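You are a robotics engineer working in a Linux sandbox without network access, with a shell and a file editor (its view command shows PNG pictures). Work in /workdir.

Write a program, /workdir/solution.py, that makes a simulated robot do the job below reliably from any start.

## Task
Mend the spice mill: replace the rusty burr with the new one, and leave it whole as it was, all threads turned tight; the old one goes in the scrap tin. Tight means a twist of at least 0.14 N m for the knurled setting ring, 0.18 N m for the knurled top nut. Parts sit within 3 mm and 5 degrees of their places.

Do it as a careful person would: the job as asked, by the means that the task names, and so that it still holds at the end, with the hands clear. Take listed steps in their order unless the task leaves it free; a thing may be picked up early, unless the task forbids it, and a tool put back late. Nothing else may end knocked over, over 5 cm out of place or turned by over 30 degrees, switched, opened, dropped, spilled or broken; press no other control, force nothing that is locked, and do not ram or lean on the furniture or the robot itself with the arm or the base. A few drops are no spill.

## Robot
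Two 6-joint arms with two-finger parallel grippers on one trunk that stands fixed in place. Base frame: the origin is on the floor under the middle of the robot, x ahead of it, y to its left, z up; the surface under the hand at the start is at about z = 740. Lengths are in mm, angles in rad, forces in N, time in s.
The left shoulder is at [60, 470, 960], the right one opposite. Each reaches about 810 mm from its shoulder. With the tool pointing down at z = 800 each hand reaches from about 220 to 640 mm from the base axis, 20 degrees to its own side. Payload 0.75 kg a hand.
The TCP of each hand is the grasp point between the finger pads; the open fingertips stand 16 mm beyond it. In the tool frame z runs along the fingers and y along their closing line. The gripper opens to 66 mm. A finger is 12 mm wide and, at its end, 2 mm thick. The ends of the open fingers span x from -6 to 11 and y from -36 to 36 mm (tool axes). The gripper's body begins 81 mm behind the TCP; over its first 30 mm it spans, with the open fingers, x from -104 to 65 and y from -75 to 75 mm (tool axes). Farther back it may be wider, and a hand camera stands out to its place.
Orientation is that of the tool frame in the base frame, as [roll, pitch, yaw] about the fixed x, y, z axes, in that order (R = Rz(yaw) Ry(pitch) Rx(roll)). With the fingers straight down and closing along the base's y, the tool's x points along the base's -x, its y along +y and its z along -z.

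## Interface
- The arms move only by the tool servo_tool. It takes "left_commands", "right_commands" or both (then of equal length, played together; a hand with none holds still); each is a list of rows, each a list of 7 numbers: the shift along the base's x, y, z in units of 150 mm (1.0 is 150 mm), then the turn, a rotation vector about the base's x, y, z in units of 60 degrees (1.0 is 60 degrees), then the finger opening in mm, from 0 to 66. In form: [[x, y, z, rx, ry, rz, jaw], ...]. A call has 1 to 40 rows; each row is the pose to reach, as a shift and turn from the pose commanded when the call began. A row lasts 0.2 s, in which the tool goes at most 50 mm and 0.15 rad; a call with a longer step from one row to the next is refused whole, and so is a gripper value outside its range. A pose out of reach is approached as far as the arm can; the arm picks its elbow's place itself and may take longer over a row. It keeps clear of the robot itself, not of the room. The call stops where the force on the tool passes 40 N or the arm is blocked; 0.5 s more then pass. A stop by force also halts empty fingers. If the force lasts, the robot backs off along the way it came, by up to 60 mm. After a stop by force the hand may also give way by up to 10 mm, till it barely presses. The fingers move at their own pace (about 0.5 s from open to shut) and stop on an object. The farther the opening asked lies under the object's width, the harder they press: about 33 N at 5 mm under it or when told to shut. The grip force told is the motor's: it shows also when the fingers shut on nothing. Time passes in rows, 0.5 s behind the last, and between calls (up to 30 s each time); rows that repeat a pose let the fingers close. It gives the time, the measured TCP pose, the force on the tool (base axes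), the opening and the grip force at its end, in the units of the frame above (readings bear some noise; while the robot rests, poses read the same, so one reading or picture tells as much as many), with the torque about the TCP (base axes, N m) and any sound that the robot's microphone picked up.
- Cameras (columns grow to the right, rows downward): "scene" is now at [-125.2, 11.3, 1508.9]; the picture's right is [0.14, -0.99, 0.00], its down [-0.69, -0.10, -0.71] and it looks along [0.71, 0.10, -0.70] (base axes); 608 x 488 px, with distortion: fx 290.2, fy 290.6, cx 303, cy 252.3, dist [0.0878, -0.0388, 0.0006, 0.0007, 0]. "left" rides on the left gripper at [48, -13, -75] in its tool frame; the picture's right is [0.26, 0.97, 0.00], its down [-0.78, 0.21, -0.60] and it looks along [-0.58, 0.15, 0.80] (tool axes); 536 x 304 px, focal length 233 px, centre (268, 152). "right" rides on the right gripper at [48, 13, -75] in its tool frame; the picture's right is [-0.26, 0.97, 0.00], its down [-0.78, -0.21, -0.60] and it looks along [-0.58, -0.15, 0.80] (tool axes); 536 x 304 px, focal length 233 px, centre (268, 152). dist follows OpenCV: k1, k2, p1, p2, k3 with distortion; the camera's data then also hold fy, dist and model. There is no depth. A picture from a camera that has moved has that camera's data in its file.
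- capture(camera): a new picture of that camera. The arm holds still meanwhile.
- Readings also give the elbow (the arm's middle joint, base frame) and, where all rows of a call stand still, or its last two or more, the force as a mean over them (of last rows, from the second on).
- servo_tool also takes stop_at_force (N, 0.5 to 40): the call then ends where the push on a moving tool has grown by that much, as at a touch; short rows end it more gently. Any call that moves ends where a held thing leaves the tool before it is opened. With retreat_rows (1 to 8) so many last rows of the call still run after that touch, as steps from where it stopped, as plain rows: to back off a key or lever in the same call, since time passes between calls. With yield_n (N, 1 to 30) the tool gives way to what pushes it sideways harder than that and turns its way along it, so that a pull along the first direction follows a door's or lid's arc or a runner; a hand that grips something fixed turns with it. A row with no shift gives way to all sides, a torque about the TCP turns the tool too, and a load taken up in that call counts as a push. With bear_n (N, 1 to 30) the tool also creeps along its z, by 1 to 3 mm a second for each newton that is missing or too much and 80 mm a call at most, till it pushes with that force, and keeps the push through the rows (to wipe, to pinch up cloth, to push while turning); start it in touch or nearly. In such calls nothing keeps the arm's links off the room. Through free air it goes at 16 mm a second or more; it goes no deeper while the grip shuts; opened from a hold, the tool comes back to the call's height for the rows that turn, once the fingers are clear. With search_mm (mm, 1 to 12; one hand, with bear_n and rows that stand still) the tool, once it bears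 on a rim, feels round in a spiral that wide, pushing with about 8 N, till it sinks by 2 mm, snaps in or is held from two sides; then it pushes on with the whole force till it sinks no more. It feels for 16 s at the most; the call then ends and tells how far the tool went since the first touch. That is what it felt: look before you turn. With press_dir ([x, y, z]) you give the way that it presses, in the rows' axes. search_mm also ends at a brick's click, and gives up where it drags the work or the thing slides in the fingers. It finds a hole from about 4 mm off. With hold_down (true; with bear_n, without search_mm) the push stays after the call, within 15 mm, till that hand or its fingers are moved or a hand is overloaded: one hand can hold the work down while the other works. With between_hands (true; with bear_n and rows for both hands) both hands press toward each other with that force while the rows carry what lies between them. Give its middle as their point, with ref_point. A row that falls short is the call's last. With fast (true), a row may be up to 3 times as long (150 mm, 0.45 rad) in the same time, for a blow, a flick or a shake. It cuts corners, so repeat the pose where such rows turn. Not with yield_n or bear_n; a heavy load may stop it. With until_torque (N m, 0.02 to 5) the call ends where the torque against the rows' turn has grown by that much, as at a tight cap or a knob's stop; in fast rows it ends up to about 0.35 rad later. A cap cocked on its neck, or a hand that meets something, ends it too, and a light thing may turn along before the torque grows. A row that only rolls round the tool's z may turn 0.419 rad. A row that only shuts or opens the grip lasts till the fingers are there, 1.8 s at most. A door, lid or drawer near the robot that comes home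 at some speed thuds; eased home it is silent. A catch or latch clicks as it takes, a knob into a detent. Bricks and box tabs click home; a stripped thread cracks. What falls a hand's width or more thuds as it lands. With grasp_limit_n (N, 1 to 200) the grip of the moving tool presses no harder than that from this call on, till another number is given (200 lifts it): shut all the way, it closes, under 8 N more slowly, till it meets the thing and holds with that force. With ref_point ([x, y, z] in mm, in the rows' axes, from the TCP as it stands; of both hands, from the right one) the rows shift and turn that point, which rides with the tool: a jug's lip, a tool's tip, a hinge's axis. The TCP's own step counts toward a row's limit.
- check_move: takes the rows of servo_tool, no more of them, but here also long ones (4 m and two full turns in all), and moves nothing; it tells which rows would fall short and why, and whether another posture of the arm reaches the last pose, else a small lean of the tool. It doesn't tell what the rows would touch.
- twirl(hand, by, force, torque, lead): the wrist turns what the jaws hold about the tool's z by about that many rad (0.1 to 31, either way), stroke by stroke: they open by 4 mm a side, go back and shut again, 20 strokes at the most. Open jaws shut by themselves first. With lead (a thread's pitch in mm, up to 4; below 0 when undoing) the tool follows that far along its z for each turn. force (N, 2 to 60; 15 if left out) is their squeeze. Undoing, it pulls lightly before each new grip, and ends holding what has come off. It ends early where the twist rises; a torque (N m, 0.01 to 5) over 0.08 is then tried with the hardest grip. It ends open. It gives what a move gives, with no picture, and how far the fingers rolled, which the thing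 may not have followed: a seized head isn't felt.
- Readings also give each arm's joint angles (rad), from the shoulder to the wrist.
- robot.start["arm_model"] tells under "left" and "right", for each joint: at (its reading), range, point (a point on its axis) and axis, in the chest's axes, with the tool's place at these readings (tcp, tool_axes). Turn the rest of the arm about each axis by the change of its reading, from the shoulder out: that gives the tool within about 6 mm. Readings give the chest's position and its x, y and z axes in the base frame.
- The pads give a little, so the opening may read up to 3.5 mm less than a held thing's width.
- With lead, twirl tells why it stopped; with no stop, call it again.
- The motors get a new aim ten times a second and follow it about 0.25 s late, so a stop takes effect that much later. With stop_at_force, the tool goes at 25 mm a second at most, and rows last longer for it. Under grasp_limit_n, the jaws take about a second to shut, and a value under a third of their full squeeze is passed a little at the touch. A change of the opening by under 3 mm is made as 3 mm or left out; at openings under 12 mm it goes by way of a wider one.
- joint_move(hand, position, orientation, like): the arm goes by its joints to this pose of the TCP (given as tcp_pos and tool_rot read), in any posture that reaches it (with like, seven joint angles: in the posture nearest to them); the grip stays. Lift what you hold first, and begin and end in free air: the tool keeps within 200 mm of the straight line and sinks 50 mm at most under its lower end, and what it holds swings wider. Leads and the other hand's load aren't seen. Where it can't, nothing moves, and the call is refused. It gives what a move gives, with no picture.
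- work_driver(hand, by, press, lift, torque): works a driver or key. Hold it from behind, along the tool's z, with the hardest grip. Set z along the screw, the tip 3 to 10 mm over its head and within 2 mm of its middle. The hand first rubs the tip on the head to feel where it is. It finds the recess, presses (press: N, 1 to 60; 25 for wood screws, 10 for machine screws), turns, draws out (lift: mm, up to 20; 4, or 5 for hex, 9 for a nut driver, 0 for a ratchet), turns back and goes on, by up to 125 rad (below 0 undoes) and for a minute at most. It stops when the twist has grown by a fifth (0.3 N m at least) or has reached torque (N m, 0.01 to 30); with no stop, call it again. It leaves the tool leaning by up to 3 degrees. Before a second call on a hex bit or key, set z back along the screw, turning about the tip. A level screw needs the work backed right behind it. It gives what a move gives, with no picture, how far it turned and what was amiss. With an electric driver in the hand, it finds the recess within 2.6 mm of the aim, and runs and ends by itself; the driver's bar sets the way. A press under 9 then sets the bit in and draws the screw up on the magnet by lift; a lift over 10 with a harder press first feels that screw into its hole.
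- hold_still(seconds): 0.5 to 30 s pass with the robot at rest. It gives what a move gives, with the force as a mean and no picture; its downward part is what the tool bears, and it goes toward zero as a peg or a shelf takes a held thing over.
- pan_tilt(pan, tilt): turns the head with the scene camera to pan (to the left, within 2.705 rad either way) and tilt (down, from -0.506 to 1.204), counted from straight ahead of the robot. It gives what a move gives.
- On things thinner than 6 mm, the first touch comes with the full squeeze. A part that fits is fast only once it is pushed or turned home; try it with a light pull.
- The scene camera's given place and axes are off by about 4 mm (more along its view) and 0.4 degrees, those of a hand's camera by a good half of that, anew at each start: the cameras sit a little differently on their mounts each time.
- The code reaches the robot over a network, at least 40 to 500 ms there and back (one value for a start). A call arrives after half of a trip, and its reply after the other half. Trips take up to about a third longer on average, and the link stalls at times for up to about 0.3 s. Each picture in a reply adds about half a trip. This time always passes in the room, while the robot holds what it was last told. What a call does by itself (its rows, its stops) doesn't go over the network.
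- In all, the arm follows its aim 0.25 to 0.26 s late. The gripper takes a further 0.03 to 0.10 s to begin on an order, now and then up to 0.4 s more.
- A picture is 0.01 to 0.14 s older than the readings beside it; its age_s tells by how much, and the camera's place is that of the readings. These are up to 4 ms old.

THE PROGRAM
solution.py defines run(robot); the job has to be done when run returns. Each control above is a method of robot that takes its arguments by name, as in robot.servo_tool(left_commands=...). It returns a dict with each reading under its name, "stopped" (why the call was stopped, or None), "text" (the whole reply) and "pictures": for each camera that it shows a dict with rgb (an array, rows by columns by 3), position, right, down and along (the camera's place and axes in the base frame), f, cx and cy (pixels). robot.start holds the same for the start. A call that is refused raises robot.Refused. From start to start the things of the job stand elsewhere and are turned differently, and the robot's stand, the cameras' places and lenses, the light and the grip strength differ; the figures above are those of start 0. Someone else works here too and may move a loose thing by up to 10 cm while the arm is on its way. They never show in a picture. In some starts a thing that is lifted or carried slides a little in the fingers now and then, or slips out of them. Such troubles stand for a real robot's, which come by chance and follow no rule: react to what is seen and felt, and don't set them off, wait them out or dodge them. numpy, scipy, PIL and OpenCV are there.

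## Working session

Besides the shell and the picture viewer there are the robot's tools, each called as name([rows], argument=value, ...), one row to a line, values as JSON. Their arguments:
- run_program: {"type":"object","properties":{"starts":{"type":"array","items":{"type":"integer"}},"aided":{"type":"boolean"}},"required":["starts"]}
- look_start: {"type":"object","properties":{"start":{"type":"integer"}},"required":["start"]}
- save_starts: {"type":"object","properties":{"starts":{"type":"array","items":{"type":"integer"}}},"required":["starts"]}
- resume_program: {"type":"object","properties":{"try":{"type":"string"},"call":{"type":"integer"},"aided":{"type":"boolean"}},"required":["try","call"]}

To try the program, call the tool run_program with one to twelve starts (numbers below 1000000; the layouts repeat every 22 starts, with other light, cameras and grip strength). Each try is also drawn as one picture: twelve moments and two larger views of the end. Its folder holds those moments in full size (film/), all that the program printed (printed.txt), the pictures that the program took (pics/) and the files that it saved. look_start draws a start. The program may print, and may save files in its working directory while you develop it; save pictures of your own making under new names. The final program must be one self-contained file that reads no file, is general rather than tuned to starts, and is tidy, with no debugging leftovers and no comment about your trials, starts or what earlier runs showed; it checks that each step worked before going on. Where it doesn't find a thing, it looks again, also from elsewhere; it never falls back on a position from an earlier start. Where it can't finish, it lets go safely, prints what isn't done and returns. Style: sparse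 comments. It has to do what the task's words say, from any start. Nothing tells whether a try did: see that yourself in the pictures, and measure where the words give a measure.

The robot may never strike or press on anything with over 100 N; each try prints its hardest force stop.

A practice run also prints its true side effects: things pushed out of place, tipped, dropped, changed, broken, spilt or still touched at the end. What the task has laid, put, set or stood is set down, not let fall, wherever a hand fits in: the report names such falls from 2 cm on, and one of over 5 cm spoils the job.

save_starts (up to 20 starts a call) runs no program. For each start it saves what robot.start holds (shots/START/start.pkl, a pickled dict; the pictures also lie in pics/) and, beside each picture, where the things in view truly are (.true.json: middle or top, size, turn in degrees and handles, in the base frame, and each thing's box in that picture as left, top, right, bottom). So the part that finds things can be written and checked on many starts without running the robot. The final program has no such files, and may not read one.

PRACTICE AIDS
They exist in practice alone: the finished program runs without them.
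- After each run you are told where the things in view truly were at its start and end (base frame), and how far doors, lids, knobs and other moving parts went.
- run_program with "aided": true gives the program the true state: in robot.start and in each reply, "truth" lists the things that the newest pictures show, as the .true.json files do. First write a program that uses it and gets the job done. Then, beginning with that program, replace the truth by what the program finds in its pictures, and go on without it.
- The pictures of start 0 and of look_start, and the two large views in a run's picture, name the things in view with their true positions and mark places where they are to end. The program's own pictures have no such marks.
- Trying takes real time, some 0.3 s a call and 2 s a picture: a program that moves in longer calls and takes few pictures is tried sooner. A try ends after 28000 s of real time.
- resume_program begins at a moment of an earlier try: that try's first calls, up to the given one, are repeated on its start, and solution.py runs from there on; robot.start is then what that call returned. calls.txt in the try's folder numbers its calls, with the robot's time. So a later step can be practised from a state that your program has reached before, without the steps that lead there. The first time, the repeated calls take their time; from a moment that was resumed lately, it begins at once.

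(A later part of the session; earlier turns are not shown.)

```bash
cd /workdir; ls; ls src runs; wc -l src/*.py arm.py lab2.py; cat src/geometry.py src/vision.py
```

```text
__pycache__
arm.py
dev.py
errfit.py
lab.py
lab2.py
mkdata.py
mont.py
old
pics
plot.py
pmodels.py
runs
sfm.py
shapefit.py
shapes.py
shots
solution.py
src
start0
t1.py
t10.py
t2.py
t3.py
t4.py
t5.py
t6.py
t7.py
t8.py
t9.py
tmp
vis.py
runs:
003_start1
004_start1
005_start1
006_start1
006_start11
006_start3
007_start3
008_start1
009_start1
010_start1
011_start1
012_start1
013_start1
014_start1
015_start1

src:
devkit.py
geometry.py
test_scene.py
things.py
vision.py
   28 src/devkit.py
   90 src/geometry.py
   12 src/test_scene.py
   44 src/things.py
  207 src/vision.py
  232 arm.py
   84 lab2.py
  697 total
"""Mends the spice mill: the left arm strips and rebuilds it, the right arm brings and removes the burrs."""
from dataclasses import dataclass

import cv2
import numpy as np
from numpy.linalg import inv, norm

TABLE = 740


class Trouble(Exception):
    """A step did not work."""


class Slipped(Trouble):
    """The held thing left the fingers."""


def rot(v):
    return cv2.Rodrigues(np.asarray(v, float))[0]


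def rotvec(R):
    s = np.array([R[2, 1] - R[1, 2], R[0, 2] - R[2, 0], R[1, 0] - R[0, 1]]) / 2
    angle = np.arctan2(norm(s), (np.trace(R) - 1) / 2)
    if angle > 3:
        return cv2.Rodrigues(R)[0].ravel()
    return s * (angle / norm(s) if angle > 1e-9 else 1)


def pose(p=(0, 0, 0), R=None):
    T = np.eye(4)
    T[:3, 3] = p
    if R is not None:
        T[:3, :3] = R
    return T


def framed(position, axes):
    u, _, v = np.linalg.svd(np.transpose(axes))
    return pose(position, u @ v)


def upright(x, y, z, yaw=0.0):
    return pose((x, y, z), rot((0, 0, yaw)))


def moved(T, dx=0.0, dy=0.0, dz=0.0):
    return pose(T[:3, 3] + (dx, dy, dz), T[:3, :3])


def turned(T, v, about):
    return pose(about) @ pose(R=rot(v)) @ pose(-np.asarray(about)) @ T


def twist(v):
    return pose(v[:3], rot(v[3:]))


def untwist(T):
    return np.r_[T[:3, 3], rotvec(T[:3, :3])]


def gap(T, goal):
    return np.r_[goal[:3, 3] - T[:3, 3], rotvec(goal[:3, :3] @ T[:3, :3].T)]


def apply(T, X):
    return np.asarray(X) @ T[:3, :3].T + T[:3, 3]


def unit(v):
    return v / np.maximum(norm(v, axis=-1, keepdims=True), 1e-9)


def wrap(angle, period=2 * np.pi):
    return (angle + period / 2) % period - period / 2


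def yaw_of(T):
    return np.arctan2(T[1, 0], T[0, 0])


def tilt_of(T):
    return np.arccos(np.clip(T[2, 2], -1, 1))


def jacobian(f, x, step=1e-4):
    base = f(x)
    return np.transpose([f(x + step * e) - base for e in np.eye(len(x))]) / step
from geometry import *


def tone(rgb):
    """Log brightness and two log colour ratios, whose steps hardly depend on the light."""
    f = np.log(np.asarray(rgb, np.float32) + 20)
    return f @ np.float32([[.3, 2.5, 0], [.5, -2.5, 1.5], [.2, 0, -1.5]])


WOOD, GREEN, CREAM, BRASS, STEEL, BLACK, RUST, TAN, RED, UNKNOWN = range(10)
TONES = tone([(115, 78, 58), (36, 54, 43), (165, 155, 135), (130, 100, 40), (150, 148, 143),
              (16, 15, 15), (68, 36, 28), (185, 155, 105), (160, 35, 32), (0, 0, 0)])


class Shape:
    """Turned profiles, as x offset and points (r, z, material from there on), and boxes."""

    def __init__(self, profiles=(), boxes=()):
        bands = [(*a[:2], *b[:2], x, a[2]) for x, points in profiles for a, b in zip(points, points[1:])]
        self.bands = np.array(bands, float).reshape(-1, 6)
        self.boxes = np.array(boxes, float).reshape(-1, 7)

    def cast(self, eye, rays):
        depths, materials = [], []
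        with np.errstate(all='ignore'):
            r0, z0, r1, z1, x, m = self.bands.T[:, :, None]
            dr, dz, ox, oy = r1 - r0, z1 - z0, eye[0] - x, eye[1]
            u, v, w = rays.T
            k0, k1 = r0 * dz + dr * (eye[2] - z0), dr * w
            a = dz ** 2 * (u * u + v * v) - k1 ** 2
            b = dz ** 2 * (ox * u + oy * v) - k0 * k1
            c = dz ** 2 * (ox * ox + oy * oy) - k0 ** 2
            root = np.sqrt(np.where(dz == 0, 0, b * b - a * c))
            for t in ((-b - root) / a, (-b + root) / a):
                r, z = np.hypot(ox + t * u, oy + t * v) - r0, eye[2] + t * w - z0
                along, off = r * dr + z * dz, r * dz - z * dr
                hit = (along >= 0) & (along <= dr ** 2 + dz ** 2) & (abs(off) < 1e-3) & (t > 0)
                depths.append(np.where(hit, t, np.inf))
                materials.append(m[:, 0])
            lo = (self.boxes[:, None, 0:6:2] - eye) / rays
            hi = (self.boxes[:, None, 1:6:2] - eye) / rays
            near, far = np.minimum(lo, hi).max(2), np.maximum(lo, hi).min(2)
            depths.append(np.where((near < far) & (near > 0), near, np.inf))
            materials.append(self.boxes[:, 6])
        depths = np.vstack(depths)
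        return depths.min(0), np.concatenate(materials)[depths.argmin(0)].astype(int)

    def edges(self, eye, step):
        """Points and tangents of all creases, and of the silhouette as seen from eye."""
        points, tangents = [], []

        def line(a, b):
            n = int(norm(b - a) / step + 0.6)
            points.append(a + (np.arange(n)[:, None] + 0.5) / max(n, 1) * (b - a))
            tangents.append(np.tile(unit(b - a), (n, 1)))

        for r, z, x in sorted({(r, z, b[4]) for b in self.bands for r, z in (b[:2], b[2:4]) if r > 0}):
            t = np.linspace(0, 2 * np.pi, int(2 * np.pi * r / step) + 4, endpoint=False)
            points.append(np.c_[x + r * np.cos(t), r * np.sin(t), z + 0 * t])
            tangents.append(np.c_[-np.sin(t), np.cos(t), 0 * t])
        for r0, z0, r1, z1, x, _ in self.bands[self.bands[:, 1] != self.bands[:, 3]]:
            c = (r0 + (r1 - r0) * (eye[2] - z0) / (z1 - z0)) / max(np.hypot(eye[0] - x, eye[1]), 1e-6)
            if abs(c) < 1:
                for t in np.arctan2(eye[1], eye[0] - x) + np.arccos(c) * np.array([-1, 1]):
                    line(*(np.array([x + r * np.cos(t), r * np.sin(t), z]) for r, z in ((r0, z0), (r1, z1))))
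        for box in self.boxes:
            corners = np.array([(x, y, z) for x in box[0:2] for y in box[2:4] for z in box[4:6]])
            for i, bit in np.ndindex(8, 3):
                if not i >> bit & 1:
                    line(corners[i], corners[i | 1 << bit])
        return np.vstack(points), np.vstack(tangents)


def placed(model, T):
    """A model is a list of shapes with their poses."""
    return [(shape, T @ at) for shape, at in model]


class Picture:
    def __init__(self, data):
        self.rgb, self.f, self.centre = data['rgb'], data['f'], np.array([data['cx'], data['cy']])
        self.size = np.array(self.rgb.shape[1::-1])
        self.camera = framed(data['position'], [data['right'], data['down'], data['along']])
        self.hidden = np.zeros(self.rgb.shape[:2], np.uint8)
        if 'dist' in data:
            lens, ideal = (np.array([[self.f, 0, data['cx']], [0, fy, data['cy']], [0, 0, 1]])
                           for fy in (data.get('fy', self.f), self.f))
            self.rgb = cv2.undistort(self.rgb, lens, np.array(data['dist']), None, ideal)
        self.tones = tone(cv2.GaussianBlur(self.rgb.astype(np.float32), (0, 0), 0.7))

    def project(self, X):
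        return X[..., :2] / np.maximum(X[..., 2:], 1) * self.f + self.centre

    def rays(self, uv):
        return unit(np.c_[(uv - self.centre) / self.f, np.ones(len(uv))])

    def sample(self, uv):
        return cv2.remap(self.tones, np.float32(uv), None, cv2.INTER_LINEAR, borderMode=cv2.BORDER_REPLICATE)

    def clear(self, uv):
        ij = np.clip(np.round(uv), 0, self.size - 1).astype(int)
        return np.all((uv > 2) & (uv < self.size - 3), -1) & (self.hidden[ij[..., 1], ij[..., 0]] == 0)


def cast(things, rays, behind):
    depth, material = np.full(len(rays), np.inf), np.full(len(rays), behind)
    for shape, T in things:
        d, m = shape.cast(inv(T)[:3, 3], rays @ T[:3, :3])
        material = np.where(d < depth, m, material)
        depth = np.minimum(d, depth)
    return depth, material


def outline(pic, model, T, others, behind, spacing=3, masked=True):
    """Visible points of the model (at T in the camera's frame) where two materials meet in the picture."""
    step = max(1.0, norm(apply(T, model[-1][1][:3, 3])) * spacing / pic.f)
    edges = [(at, *shape.edges(inv(T @ at)[:3, 3], step)) for shape, at in model]
    X = np.vstack([apply(at, points) for at, points, _ in edges])
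    ahead = np.vstack([apply(at, points + 0.1 * tangents) for at, points, tangents in edges])
    uv = pic.project(apply(T, X))
    normal = unit(pic.project(apply(T, ahead)) - uv)[:, ::-1] * (1, -1)
    keep = (apply(T, X)[:, 2] > 20) & (pic.clear(uv) if masked else True)
    things = placed(model, T) + list(others)
    X, uv, normal = X[keep], uv[keep], normal[keep]
    (da, a), (db, b) = (cast(things, pic.rays(uv + side * normal), behind) for side in (-0.15, 0.15))
    keep = (a != b) & (a != UNKNOWN) & (b != UNKNOWN) & (np.minimum(da, db) > norm(apply(T, X), axis=1) - 5)
    X, uv, normal, a, b = X[keep], uv[keep], normal[keep], a[keep], b[keep]
    far_a, far_b = (cast(things, pic.rays(uv + side * normal), behind)[1] for side in (-1.5, 1.5))
    keep = (a == far_a) & (b == far_b)
    return X[keep], uv[keep], normal[keep], TONES[b[keep]] - TONES[a[keep]]


def find_edges(pic, uv, normal, contrast, reach):
    """Offsets along the normals to the best steps of the expected kind, and which of them are real."""
    s = np.arange(-reach - 1.5, reach + 2, 0.5)
    probe = uv[:, None] + s[:, None] * normal[:, None]
    profile = np.einsum('nsc,nc->ns', pic.sample(probe), unit(contrast))
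    slope = (profile[:, 4:] - profile[:, :-4]) / norm(contrast, axis=1)[:, None]
    s = s[2:-2]
    peak = (slope[:, 1:-1] >= slope[:, :-2]) & (slope[:, 1:-1] > slope[:, 2:]) & pic.clear(probe[:, 3:-3])
    score = np.where(peak, np.minimum(slope[:, 1:-1], 0.6), 0) * np.exp(-0.7 * (s[1:-1] / reach) ** 2)
    i, k = np.arange(len(uv)), score.argmax(1) + 1
    left, top, right = slope[i, k - 1], slope[i, k], slope[i, k + 1]
    shift = s[k] + 0.25 * (right - left) / np.maximum(2 * top - left - right, 1e-6)
    return shift, (score.max(1) > 0) & (top > 0.12)


def likeness(step, contrast):
    """How well steps of tone match the expected ones, from about -0.3 to 1."""
    size = norm(contrast, axis=-1)
    along = (step * contrast).sum(-1) / size ** 2
    astray = norm(step - along[..., None] * contrast, axis=-1) / size
    return np.clip(2 * along - astray, -0.3, 1)


@dataclass
class Fit:
    pose: np.ndarray
    info: np.ndarray
    count: int
    share: float
    likeness: float


def refine(pic, model, T, spread, others=(), behind=WOOD, reaches=(6, 4, 3, 2)):
    """Fits the model's pose to the picture's edges; spread is the covariance of a twist of T."""
    x, prior = np.zeros(6), inv(spread)
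    for reach in reaches:
        now = T @ twist(x)
        X, uv, normal, contrast = outline(pic, model, now, others, behind)
        if len(X) < 10:
            return None
        shift, real = find_edges(pic, uv, normal, contrast, reach)
        Y = apply(now, X)
        pull = np.c_[normal, -(normal * Y[:, :2]).sum(1) / Y[:, 2]] * pic.f / Y[:, 2:] @ now[:3, :3]
        J, step = np.c_[pull, np.cross(X, pull)], np.zeros(6)
        for scale in (reach, reach / 2, reach / 3, reach / 4):
            weight = real / (1 + ((shift - J @ step) / max(scale, 0.8)) ** 2) ** 2
            info = J.T @ (weight[:, None] * J)
            step = np.linalg.solve(info + prior, J.T @ (weight * shift) - prior @ x)
        x = untwist(twist(x) @ twist(step))
    sides = pic.sample(uv[:, None] + ((J @ step)[:, None] + (-1.5, 1.5))[..., None] * normal[:, None])
    share = np.mean(real & (abs(shift - J @ step) < 1.2))
    return Fit(T @ twist(x), info, len(X), share, likeness(sides[:, 1] - sides[:, 0], contrast).mean())


def scan(pic, model, T, radius, yaws=(0,), others=(), behind=WOOD):
    """The best few poses of the model within radius of T, shifted and turned on the table (base frame)."""
    view = inv(pic.camera)
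    distance = norm(T[:3, 3] - pic.camera[:3, 3])
    step, tile = 2.2 * distance / pic.f, min(0.4 * distance, 2 * radius)
    count = int(np.ceil(2 * radius / tile - 0.01))
    centres, inner = (np.arange(count) - (count - 1) / 2) * tile, np.arange(-tile / 2, tile / 2 + step / 2, step)
    shifts = np.array([(dx, dy, 0) for dx in inner for dy in inner])
    found = []
    for cx, cy, yaw in ((cx, cy, yaw) for cx in centres for cy in centres for yaw in yaws):
        centre = turned(moved(T, cx, cy), (0, 0, yaw), T[:3, 3] + (cx, cy, 0))
        X, _, normal, contrast = outline(pic, model, view @ centre, others, behind, masked=False)
        if len(X) < 10:
            continue
        some = np.linspace(0, len(X) - 1, min(len(X), 150)).astype(int)
        uv = pic.project(apply(view, apply(centre, X[some]) + shifts[:, None]))
        scores = likeness(pic.sample(uv + 1.8 * normal[some]) - pic.sample(uv - 1.8 * normal[some]), contrast[some])
        clear = pic.clear(uv)
        scores = (scores * clear).sum(1) / (clear.sum(1) + 0.25 * len(some))
        found.append((scores.max(), moved(centre, *shifts[scores.argmax()])))
    return [T for _, T in sorted(found, key=lambda entry: -entry[0])[:3]]
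```

```bash
cd /workdir; cat src/things.py src/devkit.py src/test_scene.py; cat arm.py
```

```text
from vision import *


def lathe(*points):
    return 0, points


def tray_shape(length, width, height, material):
    x, y = length / 2, width / 2
    walls = [(-x, x, -y, y, 0, 4), (-x, 3 - x, -y, y, 0, height), (x - 3, x, -y, y, 0, height),
             (-x, x, -y, 3 - y, 0, height), (-x, x, y - 3, y, 0, height)]
    return Shape(boxes=[(*wall, material) for wall in walls])


def burr_shape(face, side):
    return Shape([lathe((0, 0, side), (23, 0, side), (23, 3, face), (18.9, 12, face), (12.5, 20, face), (10.1, 20, side),
                        (10.1, 34, face), (5.4, 34, BLACK), (5.4, 0, BLACK))])


def ring_shape(side, bore):
    return Shape([lathe((5.4, 0, side), (17.7, 0, side), (17.7, 12, BRASS), (5.4, 12, bore), (5.4, 0, bore))])


def nut_shape(side):
    return Shape([lathe((0, 0, side), (13, 0, side), (13, 11.9, STEEL), (10, 16.5, STEEL), (6.5, 18, STEEL),
                        (0, 18.5, STEEL))])


def crank_shape(material, low=0):
    knob = (-80, ((6, low + 4, UNKNOWN), (12, low + 12, UNKNOWN), (12, 31, UNKNOWN), (0, 34, UNKNOWN)))
    return Shape([lathe((0, 0, material), (10.8, 0, material), (10.8, 10.8, material), (6, 10.8, UNKNOWN),
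                        (0, 10.8, UNKNOWN)), knob], [(-87, -8, -6.3, 6.3, low, 3.8, material)])


BODY = Shape([lathe((66, 0, GREEN), (66, 5.9, GREEN), (57, 12, GREEN), (43, 22, GREEN), (37, 36, GREEN), (37, 58, GREEN),
                    (42.2, 65, GREEN), (42.2, 68.3, GREEN), (32.2, 73, GREEN), (32.2, 87.2, GREEN), (31.2, 88.3, GREEN),
                    (27.5, 88.3, STEEL), (24.7, 88.3, BLACK), (24.7, 70, BLACK), (5, 70, UNKNOWN), (5, 161, UNKNOWN),
                    (3, 161, UNKNOWN), (3, 172, UNKNOWN), (0, 172, UNKNOWN))], [(-13, 13, -70, -36, 14, 34, UNKNOWN)])
HOPPER = Shape([lathe((33, 7, CREAM), (33, 0, CREAM), (37.7, 0, CREAM), (39.8, 16, CREAM), (46.3, 28, CREAM),
                      (50.5, 38, CREAM), (51.3, 53.2, GREEN), (52, 54.5, GREEN), (51, 56, GREEN), (49.5, 54.4, CREAM),
                      (45, 36, CREAM), (33, 16, CREAM), (26.6, 9.6, CREAM), (26.6, 7, CREAM), (33, 7, CREAM)),
                lathe((0, 43, GREEN), (11.7, 43, GREEN), (11.7, 56, GREEN), (6, 56, UNKNOWN), (0, 56, UNKNOWN))],
               [(9, 49, -6.4, 6.4, 44, 55, GREEN), (-49, -9, -6.4, 6.4, 44, 55, GREEN)])
LOOSE_CRANK = crank_shape(UNKNOWN, low=-16)
import sys,glob,json,pickle,time
sys.path.insert(0,'/workdir/src')
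from things import *
np.set_printoptions(precision=2,suppress=True,linewidth=180)
def show(rgb,ptsets=(),S=3,g=0.7):
    im=cv2.resize((255*(rgb[...,::-1]/255.)**g).astype(np.uint8),None,fx=S,fy=S,interpolation=cv2.INTER_CUBIC)
    cols=[(0,255,0),(255,0,255),(255,255,0),(0,0,255),(0,255,255),(255,128,0)]
    for i,P in enumerate(ptsets):
        for u in P:
            if np.all(np.abs(u)<5000): cv2.circle(im,(int((u[0]+.5)*S),int((u[1]+.5)*S)),1,cols[i%6],-1)
    return im
def crop(pic,ptsets,centre,half=100,S=4,g=0.7,flip=True):
    im=show(pic.rgb,ptsets,S,g); im=np.pad(im,((half*S,half*S),(half*S,half*S),(0,0)))
    c=(np.clip(centre,0,pic.size-1).astype(int)+half)*S
    im=im[c[1]-half*S:c[1]+half*S,c[0]-half*S:c[0]+half*S]
    return np.ascontiguousarray(im[::-1,::-1] if flip else im)
def grid(ims,cols,out='/workdir/tmp/m.png'):
    ims=list(ims); h=max(i.shape[0] for i in ims); w=max(i.shape[1] for i in ims)
    ims=[np.pad(i,((0,h-i.shape[0]),(0,w-i.shape[1]),(0,0))) for i in ims]
    while len(ims)%cols: ims.append(ims[0]*0)
    cv2.imwrite(out,np.vstack([np.hstack(ims[i:i+cols]) for i in range(0,len(ims),cols)]))
def label(im,t):
    im=np.ascontiguousarray(im); cv2.putText(im,t,(4,14),0,0.5,(0,0,0),3); cv2.putText(im,t,(4,14),0,0.5,(0,255,255)); return im
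def truth0(s):
    T={}
    for c in ['scene','left','right']:
        for th in json.load(open(f'/workdir/shots/{s%22}/pics/000_{c}.true.json'))['things']: T[th['name']]=th
    return T
from devkit import *
I=np.eye(4); at=lambda z:pose((0,0,z))
MILL=[(BODY,I),(HOPPER,at(82)),(ring_shape(BRASS,UNKNOWN),at(138)),(crank_shape(BLACK),at(150)),(nut_shape(STEEL),at(161))]
models=dict(mill=(MILL,'spice mill body',(470,120),260,np.arange(8)*np.pi/4),tray=([(tray_shape(100,100,12,TAN),I)],'spare part tray',(440,-90),260,np.arange(4)*np.pi/8),tin=([(tray_shape(120,110,30,RED),I)],'scrap tin',(600,-150),260,np.arange(8)*np.pi/8))
for s in range(22):
    st=pickle.load(open(f'/workdir/shots/{s}/start.pkl','rb')); pic=Picture(st['pictures']['scene']); tr=truth0(s); out='%2d '%s
    for n,(m,name,c,r,yaws) in models.items():
        t0=time.time(); fits=[refine(pic,m,inv(pic.camera)@T,np.diag([8,8,.1,.001,.001,.3])**2,reaches=(3,2,2)) for T in scan(pic,m,upright(*c,740),r,yaws)]
        f=max([f for f in fits if f],key=lambda f:f.likeness); W=pic.camera@f.pose; t=tr.get(name)
        e=W[:2,3]-(t.get('centre') or t['top'])[:2] if t else np.zeros(2)+np.nan
        out+='| %s %5.0f %5.0f yaw %4.0f n%3d sh %.2f lk %.2f %.1fs '%(n,*e,np.degrees(wrap(yaw_of(W)-np.radians(t['yaw'] if t else 0),dict(mill=2,tray=.5,tin=1)[n]*np.pi)),f.count,f.share,f.likeness,time.time()-t0)
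    print(out)
from vis import *
from scipy.optimize import least_squares

DOWN = np.diag([-1.0, 1, -1])
OPEN = 66
ROW_UNITS = np.r_[[150] * 3, [np.pi / 3] * 3]
SAG = np.array([0, -0.018, -0.011, 0.001, 0.001, 0])
DRAG = np.array([0.004, 0.0135, 0.009, 0.001, 0.002, 0.006])
STICK = np.array([0.009, 0.020, 0.015, 0.007, 0.008, 0.013])
SAG_GAIN = np.array([0.1, 0.25, 0.2, 0.05, 0.05, 0.05])
TRIMS = ([3], [4], [3, 4], [3, 4, 5], [0, 3, 4], [1, 3, 4], [2, 3, 4], [0, 1, 3, 4, 5], [0, 2, 3, 4, 5], [0, 1, 2, 3, 4, 5])
ERROR_SPREAD = np.r_[[4] * 3, [0.008] * 3, [0.04] * 6, [3] * 3, [0.005] * 3]


def hand_pose(x, y, z, yaw=0.0, lean=0.0):
    return pose((x, y, z), rot((0, 0, yaw)) @ rot((0, -lean, 0)) @ DOWN)


def moved(T, dx=0.0, dy=0.0, dz=0.0):
    return pose(T[:3, 3] + (dx, dy, dz), T[:3, :3])


def gap(T, goal):
    return np.r_[goal[:3, 3] - T[:3, 3], rotvec(goal[:3, :3] @ T[:3, :3].T)]


class Arm:
    """One arm: its chain, the errors of its readings, and moves that allow for the joints' friction."""

    def __init__(self, link, side):
        self.link, self.side = link, side
        model, used = link.robot.start['arm_model'][side], [0, 1, 3, 4, 5, 6]
        chest = np.array(link.last['chest position'])
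        self.used, self.home = used, np.array(model['at'])[used]
        self.points, self.axes = np.array(model['point'])[used] + chest, unit(np.array(model['axis'])[used])
        self.limits = np.array(model['range'])[used]
        u, _, v = np.linalg.svd(np.transpose(model['tool_axes']))
        self.end = pose(model['tcp'] + chest, u @ v)
        self.errors = np.zeros(18)
        self.jaw = OPEN
        self.update()
        self.sag = SAG
        self.aim = self.aim_for(self.q)
        self.mount = None

    def reading(self, name):
        return np.array(self.link.last[f'{self.side}_{name}'])

    def chain(self, q):
        T, lines = np.eye(4), []
        for axis, point, angle in zip(self.axes, self.points, q - self.home):
            lines.append(np.r_[T[:3, :3] @ axis, apply(T, point)])
            R = rot(axis * angle)
            T = T @ pose(point - R @ point, R)
        T = T @ self.end
        axes, points = np.hsplit(np.array(lines), 2)
        return T, np.vstack([np.cross(axes, T[:3, 3] - points).T, axes.T])

    def forward(self, q, errors=None):
        errors = self.errors if errors is None else errors
        return twist(errors[:6]) @ self.chain(q + errors[6:12])[0]

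    def solve(self, goal, q, stay=1e-2, turns=30):
        scale = np.array([1, 1, 1, 200, 200, 200])
        start = q
        for _ in range(turns):
            T, J = self.chain(q)
            J = J * scale[:, None]
            step = np.linalg.solve(J.T @ J + (stay + 30) * np.eye(6), J.T @ (gap(T, goal) * scale) + stay * (start - q))
            q = q + step * min(1, 0.3 / max(abs(step).max(), 1e-9))
            q[2] = max(q[2], 0.06)
            if abs(step).max() < 1e-5:
                break
        return q

    def inverse(self, goal, q=None):
        offsets = self.errors[6:12]
        return self.solve(inv(twist(self.errors[:6])) @ goal, (self.q if q is None else q) + offsets) - offsets

    def reaches(self, goal, spare=0.25):
        shoulder = self.points[1]
        bearing = np.arctan2(*(goal[:3, 3] - shoulder)[1::-1])
        yaw = np.arctan2(-goal[1, 0], -goal[0, 0])
        guess = np.array([bearing * self.axes[0][2], 0.4, 1.3, 0, 1.4, (yaw - bearing) * -self.axes[0][2]])
        q = self.inverse(goal, guess)
        return (norm(gap(self.forward(q), goal)[:3]) < 0.5 and q[2] > spare and q[4] > 0.35
                and np.all((q > self.limits[:, 0] + 0.02) & (q < self.limits[:, 1] - 0.02)))

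    def update(self):
        roll, pitch, yaw = self.reading('tool_rot')
        self.read = pose(self.reading('tcp_pos'), rot((0, 0, yaw)) @ rot((0, pitch, 0)) @ rot((roll, 0, 0)))
        self.q = self.solve(self.read, self.reading('joint angles')[self.used], stay=3e3)

    @property
    def tool(self):
        return self.forward(self.q)

    def camera(self, q, errors=None):
        errors = self.errors if errors is None else errors
        return self.forward(q, errors) @ self.mount @ twist(errors[12:])

    def look(self):
        data = self.link.call('capture', camera=self.side)['pictures'][self.side]
        if self.mount is None:
            u, _, v = np.linalg.svd(np.transpose([data['right'], data['down'], data['along']]))
            self.mount = inv(self.read) @ pose(data['position'], u @ v)
        pic = Picture(data)
        pic.q, pic.jaw = self.q, float(self.reading('opening'))
        return pic

    def load(self, q):
        """How the joints' sag and friction scale with the arm's reach."""
        reach = norm((apply(self.chain(q)[0], (0, 0, -200)) - self.points[1])[:2])
        return np.array([1, 0.15 + 0.85 * reach / 500, 1, 1, 1, 1])

    def aim_for(self, q, way=0):
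        return q + (self.sag + way * DRAG) * self.load(q)

    def anchor(self):
        """A joint move on the spot, after which the commanded pose is known exactly."""
        aim = self.aim_for(self.q)
        T = self.chain(aim)[0]
        angles = [np.arctan2(T[2, 1], T[2, 2]), -np.arcsin(T[2, 0]), np.arctan2(T[1, 0], T[0, 0])]
        self.link.call('joint_move', hand=self.side, position=T[:3, 3].tolist(), orientation=list(map(float, angles)),
                       like=self.reading('joint angles').tolist())
        self.aim = aim

    def send(self, aims, jaw=None, hold=0, **options):
        """Sends joint aims as rows of tool poses; the last commanded pose is kept in self.aim."""
        self.jaw = self.jaw if jaw is None else jaw
        steps, last = [], self.aim
        for aim in aims:
            way = gap(self.chain(last)[0], self.chain(aim)[0])
            parts = int(max(norm(way[:3]) / 44, norm(way[3:]) / (0.14 if np.any(aim[:5] != last[:5]) else 0.35))) + 1
            steps += [last + (aim - last) * (k + 1) / parts for k in range(parts)]
            last = aim
        steps += [last] * hold
        for k in range(0, len(steps), 40):
            origin = self.chain(self.aim)[0]
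            rows = [gap(origin, self.chain(aim)[0]) / ROW_UNITS for aim in steps[k:k + 40]]
            rows = [[*map(float, row), float(self.jaw)] for row in rows]
            reply = self.link.call('servo_tool', **{self.side + '_commands': rows}, **options)
            self.aim = steps[k:k + 40][-1]
            if reply['stopped'] or 'out of reach' in reply['text']:
                self.anchor()
                return False
        return True

    def follow(self, path, free=True, **options):
        """Runs along joint targets, each aimed beyond by the sag and by what friction takes up."""
        aims, last, way = [], self.q, np.zeros(6)
        for q in path:
            way = np.clip((q - last) / 0.002, -1, 1)
            aims.append(self.aim_for(q, way))
            last = q
        before = self.q
        done = self.send(aims, **options)
        if done and free:
            ran = (abs(self.q - before) > 0.015) & (abs(way) == 1)
            self.sag = self.sag + ran * SAG_GAIN * np.clip(last - self.q, -0.02, 0.02)
        return done

    def go(self, *goals, speed=150, **options):
        path, q, start = [], self.q, self.tool
        for goal in goals:
            way = gap(start, goal)
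            count = int(max(norm(way[:3]) / (speed * 0.2), norm(way[3:]) / 0.11)) + 1
            for k in range(1, count + 1):
                q = self.inverse(pose(start[:3, 3] + way[:3] * k / count, rot(way[3:] * k / count) @ start[:3, :3]), q)
                path.append(q)
            start = goal
        return self.follow(path, **options)

    def settle(self, goal, tip=(0, 0, 0), across=0.5, along=1.5, tilt=0.015, tries=8):
        """Brings the point tip of the tool to its place, moving as few of the sticky big joints as will do."""
        tip = pose(tip)
        scale = 1 / np.array([across, across, along, tilt, tilt, 0.02])
        for k in range(tries + 1):
            T = self.tool
            miss = gap(T @ tip, goal @ tip) * scale
            if abs(miss).max() < 1 or k == tries:
                return k
            J = np.array([gap(T @ tip, self.forward(self.q + 1e-4 * e) @ tip) for e in np.eye(6)]).T * 1e4 * scale[:, None]
            for joints in TRIMS:
                step = np.zeros(6)
                step[joints] = np.linalg.lstsq(J[:, joints], miss, rcond=None)[0]
                if abs(miss - J @ step).max() < 0.8:
                    break
            if len(joints) == 6:
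                step = self.inverse(goal) - self.q
            way = np.sign(step)
            aim = self.aim_for(self.q + step, way)
            # A joint breaks loose only under a larger pull than it needs to keep sliding.
            kick = way * np.maximum((STICK - DRAG) * self.load(self.q) - abs(step), 0)
            target = self.q + step
            self.send([aim + kick, aim], hold=1)
            self.sag = self.sag + abs(way) * 0.25 * np.clip(target - self.q, -0.008, 0.008)

    def calibrate(self, sights, place, fingers=None):
        """Fits the readings' errors and the mill's place (x, y, yaw) to sights of the mill."""
        noise = np.diag(np.r_[[0.4] * 3, [0.002] * 3] ** 2)
        weights = []
        for _, fit in sights:
            shift = np.eye(6)
            R, p = fit.pose[:3, :3], fit.pose[:3, 3]
            shift[:3, :3] = shift[3:, 3:] = R.T
            shift[:3, 3:] = -R.T @ np.cross(np.eye(3), p)
            weights.append(np.linalg.cholesky(inv(inv(fit.info + 1e-6 * np.eye(6)) + shift @ noise @ shift.T)).T)

        def misses(x):
            mill = upright(x[18], x[19], 740, x[20])
            out = [W @ untwist(inv(fit.pose) @ inv(self.camera(q, x[:18])) @ mill) for W, (q, fit) in zip(weights, sights)]
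            out = [r / (1 + r @ r / 20) ** 0.25 for r in out]
            return np.concatenate(out + [x[:18] / ERROR_SPREAD, (x[18:] - place[0]) / place[1]])

        found = least_squares(misses, np.r_[self.errors, place[0]], x_scale=np.r_[ERROR_SPREAD, 5, 5, 0.05])
        self.errors = found.x[:18]
        self.left = found.fun[:-21].reshape(-1, 6)
        return found.x[18:]


class Link:
    def __init__(self, robot):
        self.robot, self.last, self.arms = robot, robot.start, []

    def call(self, name, **arguments):
        reply = getattr(self.robot, name)(**arguments)
        if 'left_tcp_pos' in reply:
            self.last = reply
            for arm in self.arms:
                arm.update()
        return reply
```

```bash
cd /workdir; cat lab2.py; cat solution.py; cat pmodels.py
```

```text
import pickle, time, numpy as np
from arm import *
np.set_printoptions(precision=2,suppress=True,linewidth=200)
class LogLink(Link):
    def __init__(s,robot): super().__init__(robot); s.log=[]; s.tag=''
    def call(s,name,**kw):
        t0=time.time(); r=super().call(name,**kw); wall=time.time()-t0
        s.log.append(dict(name=name,kw=kw,r=r,last={k:v for k,v in s.last.items() if k not in('pictures','truth')},tag=s.tag,wall=wall,aims=[getattr(a,'aim',None) for a in s.arms]))
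        for l in r['text'].split('\n'):
            if l and name!='capture' and not any(l.startswith(k) for k in ('time','left_','right_','chest','head pan','left joints allow','right joints allow')): print('    >',l)
        return r
    def save(s,**kw): pickle.dump(dict(log=s.log,model=s.robot.start.get('arm_model'),**kw),open('log.pkl','wb'))
def setup(robot):
    if 'arm_model' not in robot.start: robot.start['arm_model']=pickle.load(open('/workdir/shots/1/start.pkl','rb'))['arm_model']
    L=LogLink(robot); l,r=Arm(L,'left'),Arm(L,'right'); L.arms=[l,r]
    p,l.errors,place=pickle.load(open('/workdir/tmp/fit1.pkl','rb'))
    return L,l,r,place
def st(a,tag='',goal=None):
    T=a.tool; r=a.link.last
    print('#%d'%len(a.link.log),tag,'t %.1f'%r['time'],'p',T[:3,3],'tilt',np.degrees(T[:2,2]),'yaw %.1f'%np.degrees(np.arctan2(-T[1,0],-T[0,0])),'F',a.reading('ft_force'),'T',a.reading('torque'),'o',a.reading('opening'),a.reading('finger_force'))
def truth(a,*names,look=True):
    if look: a.look()
    for t in a.link.log[-1]['r'].get('truth',[]):
        if any(n in t['name'] for n in names): print('      truth',t['name'],t.get('centre'),t['yaw'],t.get('tilt'),t.get('foot_top_z'))
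def yaw_of(T): return np.arctan2(-T[1,0],-T[0,0])
def roll(a,to,step=0.3,**kw):
    aim=a.aim.copy(); aim[5]=to; n=int(abs(to-a.aim[5])/step)+1
    return a.send([a.aim+(aim-a.aim)*(k+1)/n for k in range(n)],**kw)
def unscrew(a,x,y,z,jaw,names,lead=1.0):
    for i in range(30):
        roll(a,-2.7,jaw=jaw); a.settle(hand_pose(x,y,z,yaw_of(a.tool)),across=0.7)
        a.send([a.aim],jaw=0,hold=1); z0=a.tool[2,3]
        roll(a,2.7); st(a,'turned'); truth(a,*names)
        keep=a.aim.copy(); z1=a.tool[2,3]
        a.go(moved(a.tool,dz=7),speed=20,free=False); rise=a.tool[2,3]-z1; print('   rise %.1f'%rise,a.reading('ft_force'))
        if rise>3.5: return
        a.send([keep]); a.send([a.aim],jaw=jaw,hold=1); z+=lead*0.86
def survey(a,c,tag,views):
    a.link.tag=tag
    for (yaw,lean,dist,pitch) in views:
        R=hand_pose(0,0,0,yaw,lean); ray=np.array([-np.sin(pitch),0.13,np.cos(pitch)])
        p=np.array(c)-R[:3,:3]@(unit(ray)*dist+a.mount[:3,3]); g=pose(p,R[:3,:3])
        if not a.reaches(g,0.1): print('no reach',p); continue
        a.go(g,hold=1); a.look()
    a.link.tag=''
def relax(a,**kw):
    a.send([a.aim_for(a.q)],hold=1,**kw)
def pick(a,x,y,z,yaw,jaw,above=25):
    a.go(hand_pose(x,y,z+above,yaw),jaw=jaw); a.settle(hand_pose(x,y,z+above,yaw),across=1.2,along=4,tries=2)
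    a.go(hand_pose(x,y,z+1,yaw),speed=40); n=a.settle(hand_pose(x,y,z,yaw),across=0.6,along=1.0); st(a,'at(%d)'%n)
    relax(a); a.send([a.aim],jaw=0,hold=1); st(a,'shut')
def put(a,x,y,z,yaw,jaw,names):
    a.go(hand_pose(x,y,z+12,yaw)); a.settle(hand_pose(x,y,z+10,yaw),across=3,along=4,tries=2); st(a,'over'); truth(a,*names)
    a.go(hand_pose(x,y,z-1.5,yaw),speed=15,free=False); st(a,'down'); relax(a); st(a,'relaxed'); truth(a,*names)
    a.send([a.aim],jaw=jaw,hold=1); st(a,'open'); a.go(moved(a.tool,dz=45),speed=60); a.send([a.aim],jaw=66); truth(a,*names)
def around(a,c,tag,yaw=-0.5,d=130):
    survey(a,c,tag,[(yaw,0,d,0.45),(yaw+1.2,0,d,0.45),(yaw-1,0,d+10,0.6),(yaw,0.5,d,0.5),(yaw-1,0.6,d,0.5)])

def push(a,dz,hold=2,**kw):
    q=a.q.copy(); q[1]+=dz/a.chain(q)[1][2,1]; way=np.zeros(6); way[1]=-np.sign(dz)
    z=a.tool[2,3]; aim=a.aim_for(q,way); a.send([(a.aim_for(a.q,way)+aim)/2,aim],hold=hold,**kw); return a.tool[2,3]-z
def wiggle(a,tip,size=4.0,n=12,spin=0.0):
    base=a.aim.copy(); T=a.tool@pose(tip)
    J=np.array([gap(T,a.forward(a.q+1e-4*e)@pose(tip))[:2] for e in np.eye(6)[3:5]]).T*1e4
    aims=[]
    for k in range(n):
        d=size*(0.4+0.6*k/(n-1))*np.array([np.cos(2.4*k),np.sin(2.4*k)]); aim=base.copy(); aim[3:5]+=np.linalg.solve(J,d); aim[5]+=spin*(-1)**k; aims+=[aim,aim]
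    z=a.tool[2,3]; a.send(aims+[base]); return a.tool[2,3]-z
def part(a,G,tag=''):
    T=a.tool@G; print('#%d'%len(a.link.log),tag,'part',T[:3,3],'tilt',np.degrees(T[:2,2]),'F',a.reading('ft_force'),'Tz',a.reading('torque')[2],'o',a.reading('opening')); return T
def grip_pose(x,y,z,yaw,lean=0): return hand_pose(x,y,z,yaw,lean)@pose((0,0,-10))
def peck(a,G,x,y,z,yaw,depth=6,tries=8):
    H=inv(G); bias=np.zeros(2)
    for k in range(tries):
        X,Y=np.array([x,y])+bias
        a.go(upright(X,Y,z+5,yaw)@H,upright(X,Y,z+5,yaw)@H,upright(X,Y,z-depth,yaw)@H,speed=20,free=False)
        T=part(a,G,'peck %d'%k)
        if T[2,3]<z-2.2: return True
        bias+=0.6*(np.array([x,y])-T[:2,3])
def search(a,G,n=6):
    t=a.link.last['time']; a.send([a.aim]*3,bear_n=n,search_mm=4,press_dir=[0,0,-1]); part(a,G,'searched %.1f s'%(a.link.last['time']-t)); a.anchor(); return part(a,G,'anchored')
def fetch(a,x,y,z,yaw,jaw,pyaw,top=800):
    a.go(hand_pose(x,y,top,yaw),jaw=jaw); a.go(hand_pose(x,y,z+1,yaw),speed=60); n=a.settle(hand_pose(x,y,z,yaw),across=1,along=1.5,tries=4); relax(a,jaw=0); st(a,'fetched %d'%n)
    return inv(a.tool)@upright(*a.tool[:2,3],740,pyaw)
import sys,time; sys.path.insert(0,'/workdir')
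from lab2 import *
def run(robot):
    L,a,r,(x,y,yaw)=setup(robot); x,y=457.2,97.6
    a.anchor(); a.look(); g=np.radians(104)
    a.go(hand_pose(x,y,950,-0.5)); L.tag='ringback'; a.look(); a.go(hand_pose(313,240,930,g)); L.tag='crankpre'
    a.go(hand_pose(313,240,800,g)); a.look(); L.tag=''
    G=fetch(a,312.5,239.5,759.5,g,40,np.radians(-76)); H=inv(G); L.tag='crankheld'; truth(a,'crank')
    a.go(upright(312,240,925,yaw)@H); a.look(); a.go(upright(x,y,920,yaw)@H); part(a,G,'over'); truth(a,'crank','body'); L.tag=''
    peck(a,G,x,y,901,yaw); truth(a,'crank','body')
    a.go(upright(x,y,888,yaw)@H,speed=20,free=False); part(a,G,'seated'); truth(a,'crank','body')
    relax(a,jaw=40); a.go(hand_pose(x,y,950,g)); L.tag='crankback'; truth(a,'crank','body'); L.tag=''
    a.go(hand_pose(328,379,950,0.0)); a.go(hand_pose(327,380,800,0.0)); L.tag='nutpre'; a.look()
    G=fetch(a,327,380,760,0.0,44,0); H=inv(G); L.tag='nutheld'; truth(a,'nut')
    a.go(upright(328,379,930,0)@H); a.look(); a.go(upright(x,y,925,0)@H); a.look(); roll(a,2.7); w=yaw_of(a.tool); part(a,G,'over'); truth(a,'nut'); L.tag=''
    peck(a,G,x,y,912.5,w,depth=7); truth(a,'nut','crank','body')
    for i in range(12):
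        done=roll(a,-2.7,until_torque=0.1); st(a,'turned'); truth(a,'nut','crank')
        if not done: break
        relax(a,jaw=42); roll(a,2.7,step=0.34); a.send([a.aim],jaw=0)
    for i in range(30):
        if a.aim[5]<-2.9: relax(a,jaw=42); roll(a,2); a.send([a.aim],jaw=0)
        roll(a,a.aim[5]-0.15,hold=1); print('j6 %.3f lag %.0f Tz'%(a.q[5],1000*(a.aim-a.q)[5]),a.reading('torque')[2],end=' '); a.look(); print([(t['yaw'],t['tilt']) for t in L.log[-1]['r']['truth'] if any(k in t['name'] for k in('nut','crank','body'))])
        if 'crack' in L.log[-2]['r']['text']: break
    relax(a,jaw=44); truth(a,'nut','body','crank'); a.go(moved(a.tool,dz=50))
    L.save()
from shapefit import *
G,C,B,S,K,R,U=GREEN,CREAM,BRASS,STEEL,BLACK,RUST,UNKNOWN
def P(p): return type('P',(),p)
def body(p):
    g=P(p); return [(0,[(66,0,G),(66,g.zb,G),(g.r1,12,G),(g.r2,22,G),(g.r3,36,G),(g.r4,58,G),(g.rn,g.zn0,G),(g.rn,g.zn1,G),(g.rc,g.zc0,G),(g.rc,g.zc1,G),(g.rc2,g.zt,G),(g.s1,g.zt,S),(g.s0,g.zt,K),(g.s0,70,K),(5,70,U),(5,161,U),(3,161,U),(3,172,U),(0,172,U)])],[(-13,13,-70,-36,14,34,U)]
def burr(p,m=R):
    g=P(p); return [(0,[(0,0,m),(g.r0,0,m),(g.r0,g.z0,m),(g.r1,12,m),(g.r2,g.z2,m),(g.rh,g.z2,m),(g.rh,34,m),(g.rb,34,K),(g.rb,0,K)])],[]
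def hopper(p):
    g=P(p); return [(0,[(34.5,12,C),(34.5,0,C),(g.h0,0,C),(g.h1,g.z1,C),(g.h2,28,C),(g.h3,38,C),(g.h4,g.z4,G),(g.ro,54.5,G),(51,56,G),(g.ri,g.zi,C),(45,36,C),(33,16,C),(g.ra,g.za,C),(g.ra,g.za-3,C),(34.5,12,C)]),
        (0,[(g.rb,g.bz0,G),(g.bo,g.bz0,G),(g.bo,56,G),(g.rb,56,U),(g.rb,g.bz0,U)])],[(9,49,-g.bw,g.bw,g.bz,g.bt,G),(-49,-9,-g.bw,g.bw,g.bz,g.bt,G)]
def ring(p):
    g=P(p); return [(0,[(g.rb,0,B),(g.r,0,B),(g.r,12,B),(g.rb,12,U),(g.rb,0,U)])],[]
def crank(p):
    g=P(p); return [(0,[(5.5,0,K),(g.r,0,K),(g.r,g.h,K),(5.5,g.h,U),(5.5,0,U)]),(-g.kx,[(6,g.z1,U),(11.5,12,U),(11.5,30,U),(9,33,U),(0,33,U)])],[(-g.l,-8,-g.w,g.w,g.z0,g.z1,K)]
def nut(p):
    g=P(p); return [(0,[(0,0,U),(g.r,0,U),(g.r,g.z1,S),(g.r2,g.z2,S),(g.r3,18,S),(0,18.5,S)])],[]
P0=dict(body=dict(zb=5.7,r1=57,r2=43,r3=37,r4=37,rn=42,zn0=63,zn1=69,rc=33.5,zc0=73,zc1=88,rc2=31,zt=90,s1=27,s0=24.5),
 burr=dict(r0=23,z0=3,r1=18,r2=12.5,z2=20,rh=10,rb=5.75),
 hopper=dict(h0=39.6,h1=39.9,z1=16,h2=47.3,h3=51,h4=51.5,z4=53,ro=52,ri=49.3,zi=54.7,ra=26,za=10,rb=5.6,bo=11.8,bz0=42,bw=6.3,bz=46,bt=56),
 ring=dict(r=17.7,rb=5.5),crank=dict(r=10.6,h=11.3,kx=80,l=86,w=6.2,z0=1,z1=5),nut=dict(r=13,z1=11.8,r2=10.3,z2=16.3,r3=6))
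BUILD=dict(body=body,burr=burr,hopper=hopper,ring=ring,crank=crank,nut=nut)
NAMES=dict(body='spice mill body',burr='rusty burr',hopper='mill hopper',ring='knurled setting ring',crank='mill crank',nut='knurled top nut')
def shape(n,p): return Shape(*BUILD[n](p))
def true_pose(n,t):
    x,y,z=t['centre']; yaw=np.radians(t['yaw']); h=dict(body=172,burr=34,hopper=56,ring=12,crank=33,nut=18.5)[n]
    if n=='crank': x+=40.3*np.cos(yaw); y+=40.3*np.sin(yaw)
    return upright(x,y,z-h/2,yaw)
FINGER=np.array([(10.5,0,15.5),(10.5,2,15.5),(-2,0,16),(25,60,-42),(23,18,-33),(-30,1,-80),(-30,60,-80),(22,1,-60)])
def finger_mask(pic,M,jaw,grip=0,grow=3):
    m=np.zeros(pic.rgb.shape[:2],np.uint8)
    for s in (1,-1):
        Y=apply(inv(M),(FINGER+[0,jaw/2+(grip>10)*0.8,0])*[1,s,1]); Y[:,2]=np.maximum(Y[:,2],5)
        cv2.fillConvexPoly(m,cv2.convexHull(np.int32(np.round(pic.project(Y)))),1)
    return cv2.dilate(m,np.ones((2*grow+1,)*2,np.uint8))
```

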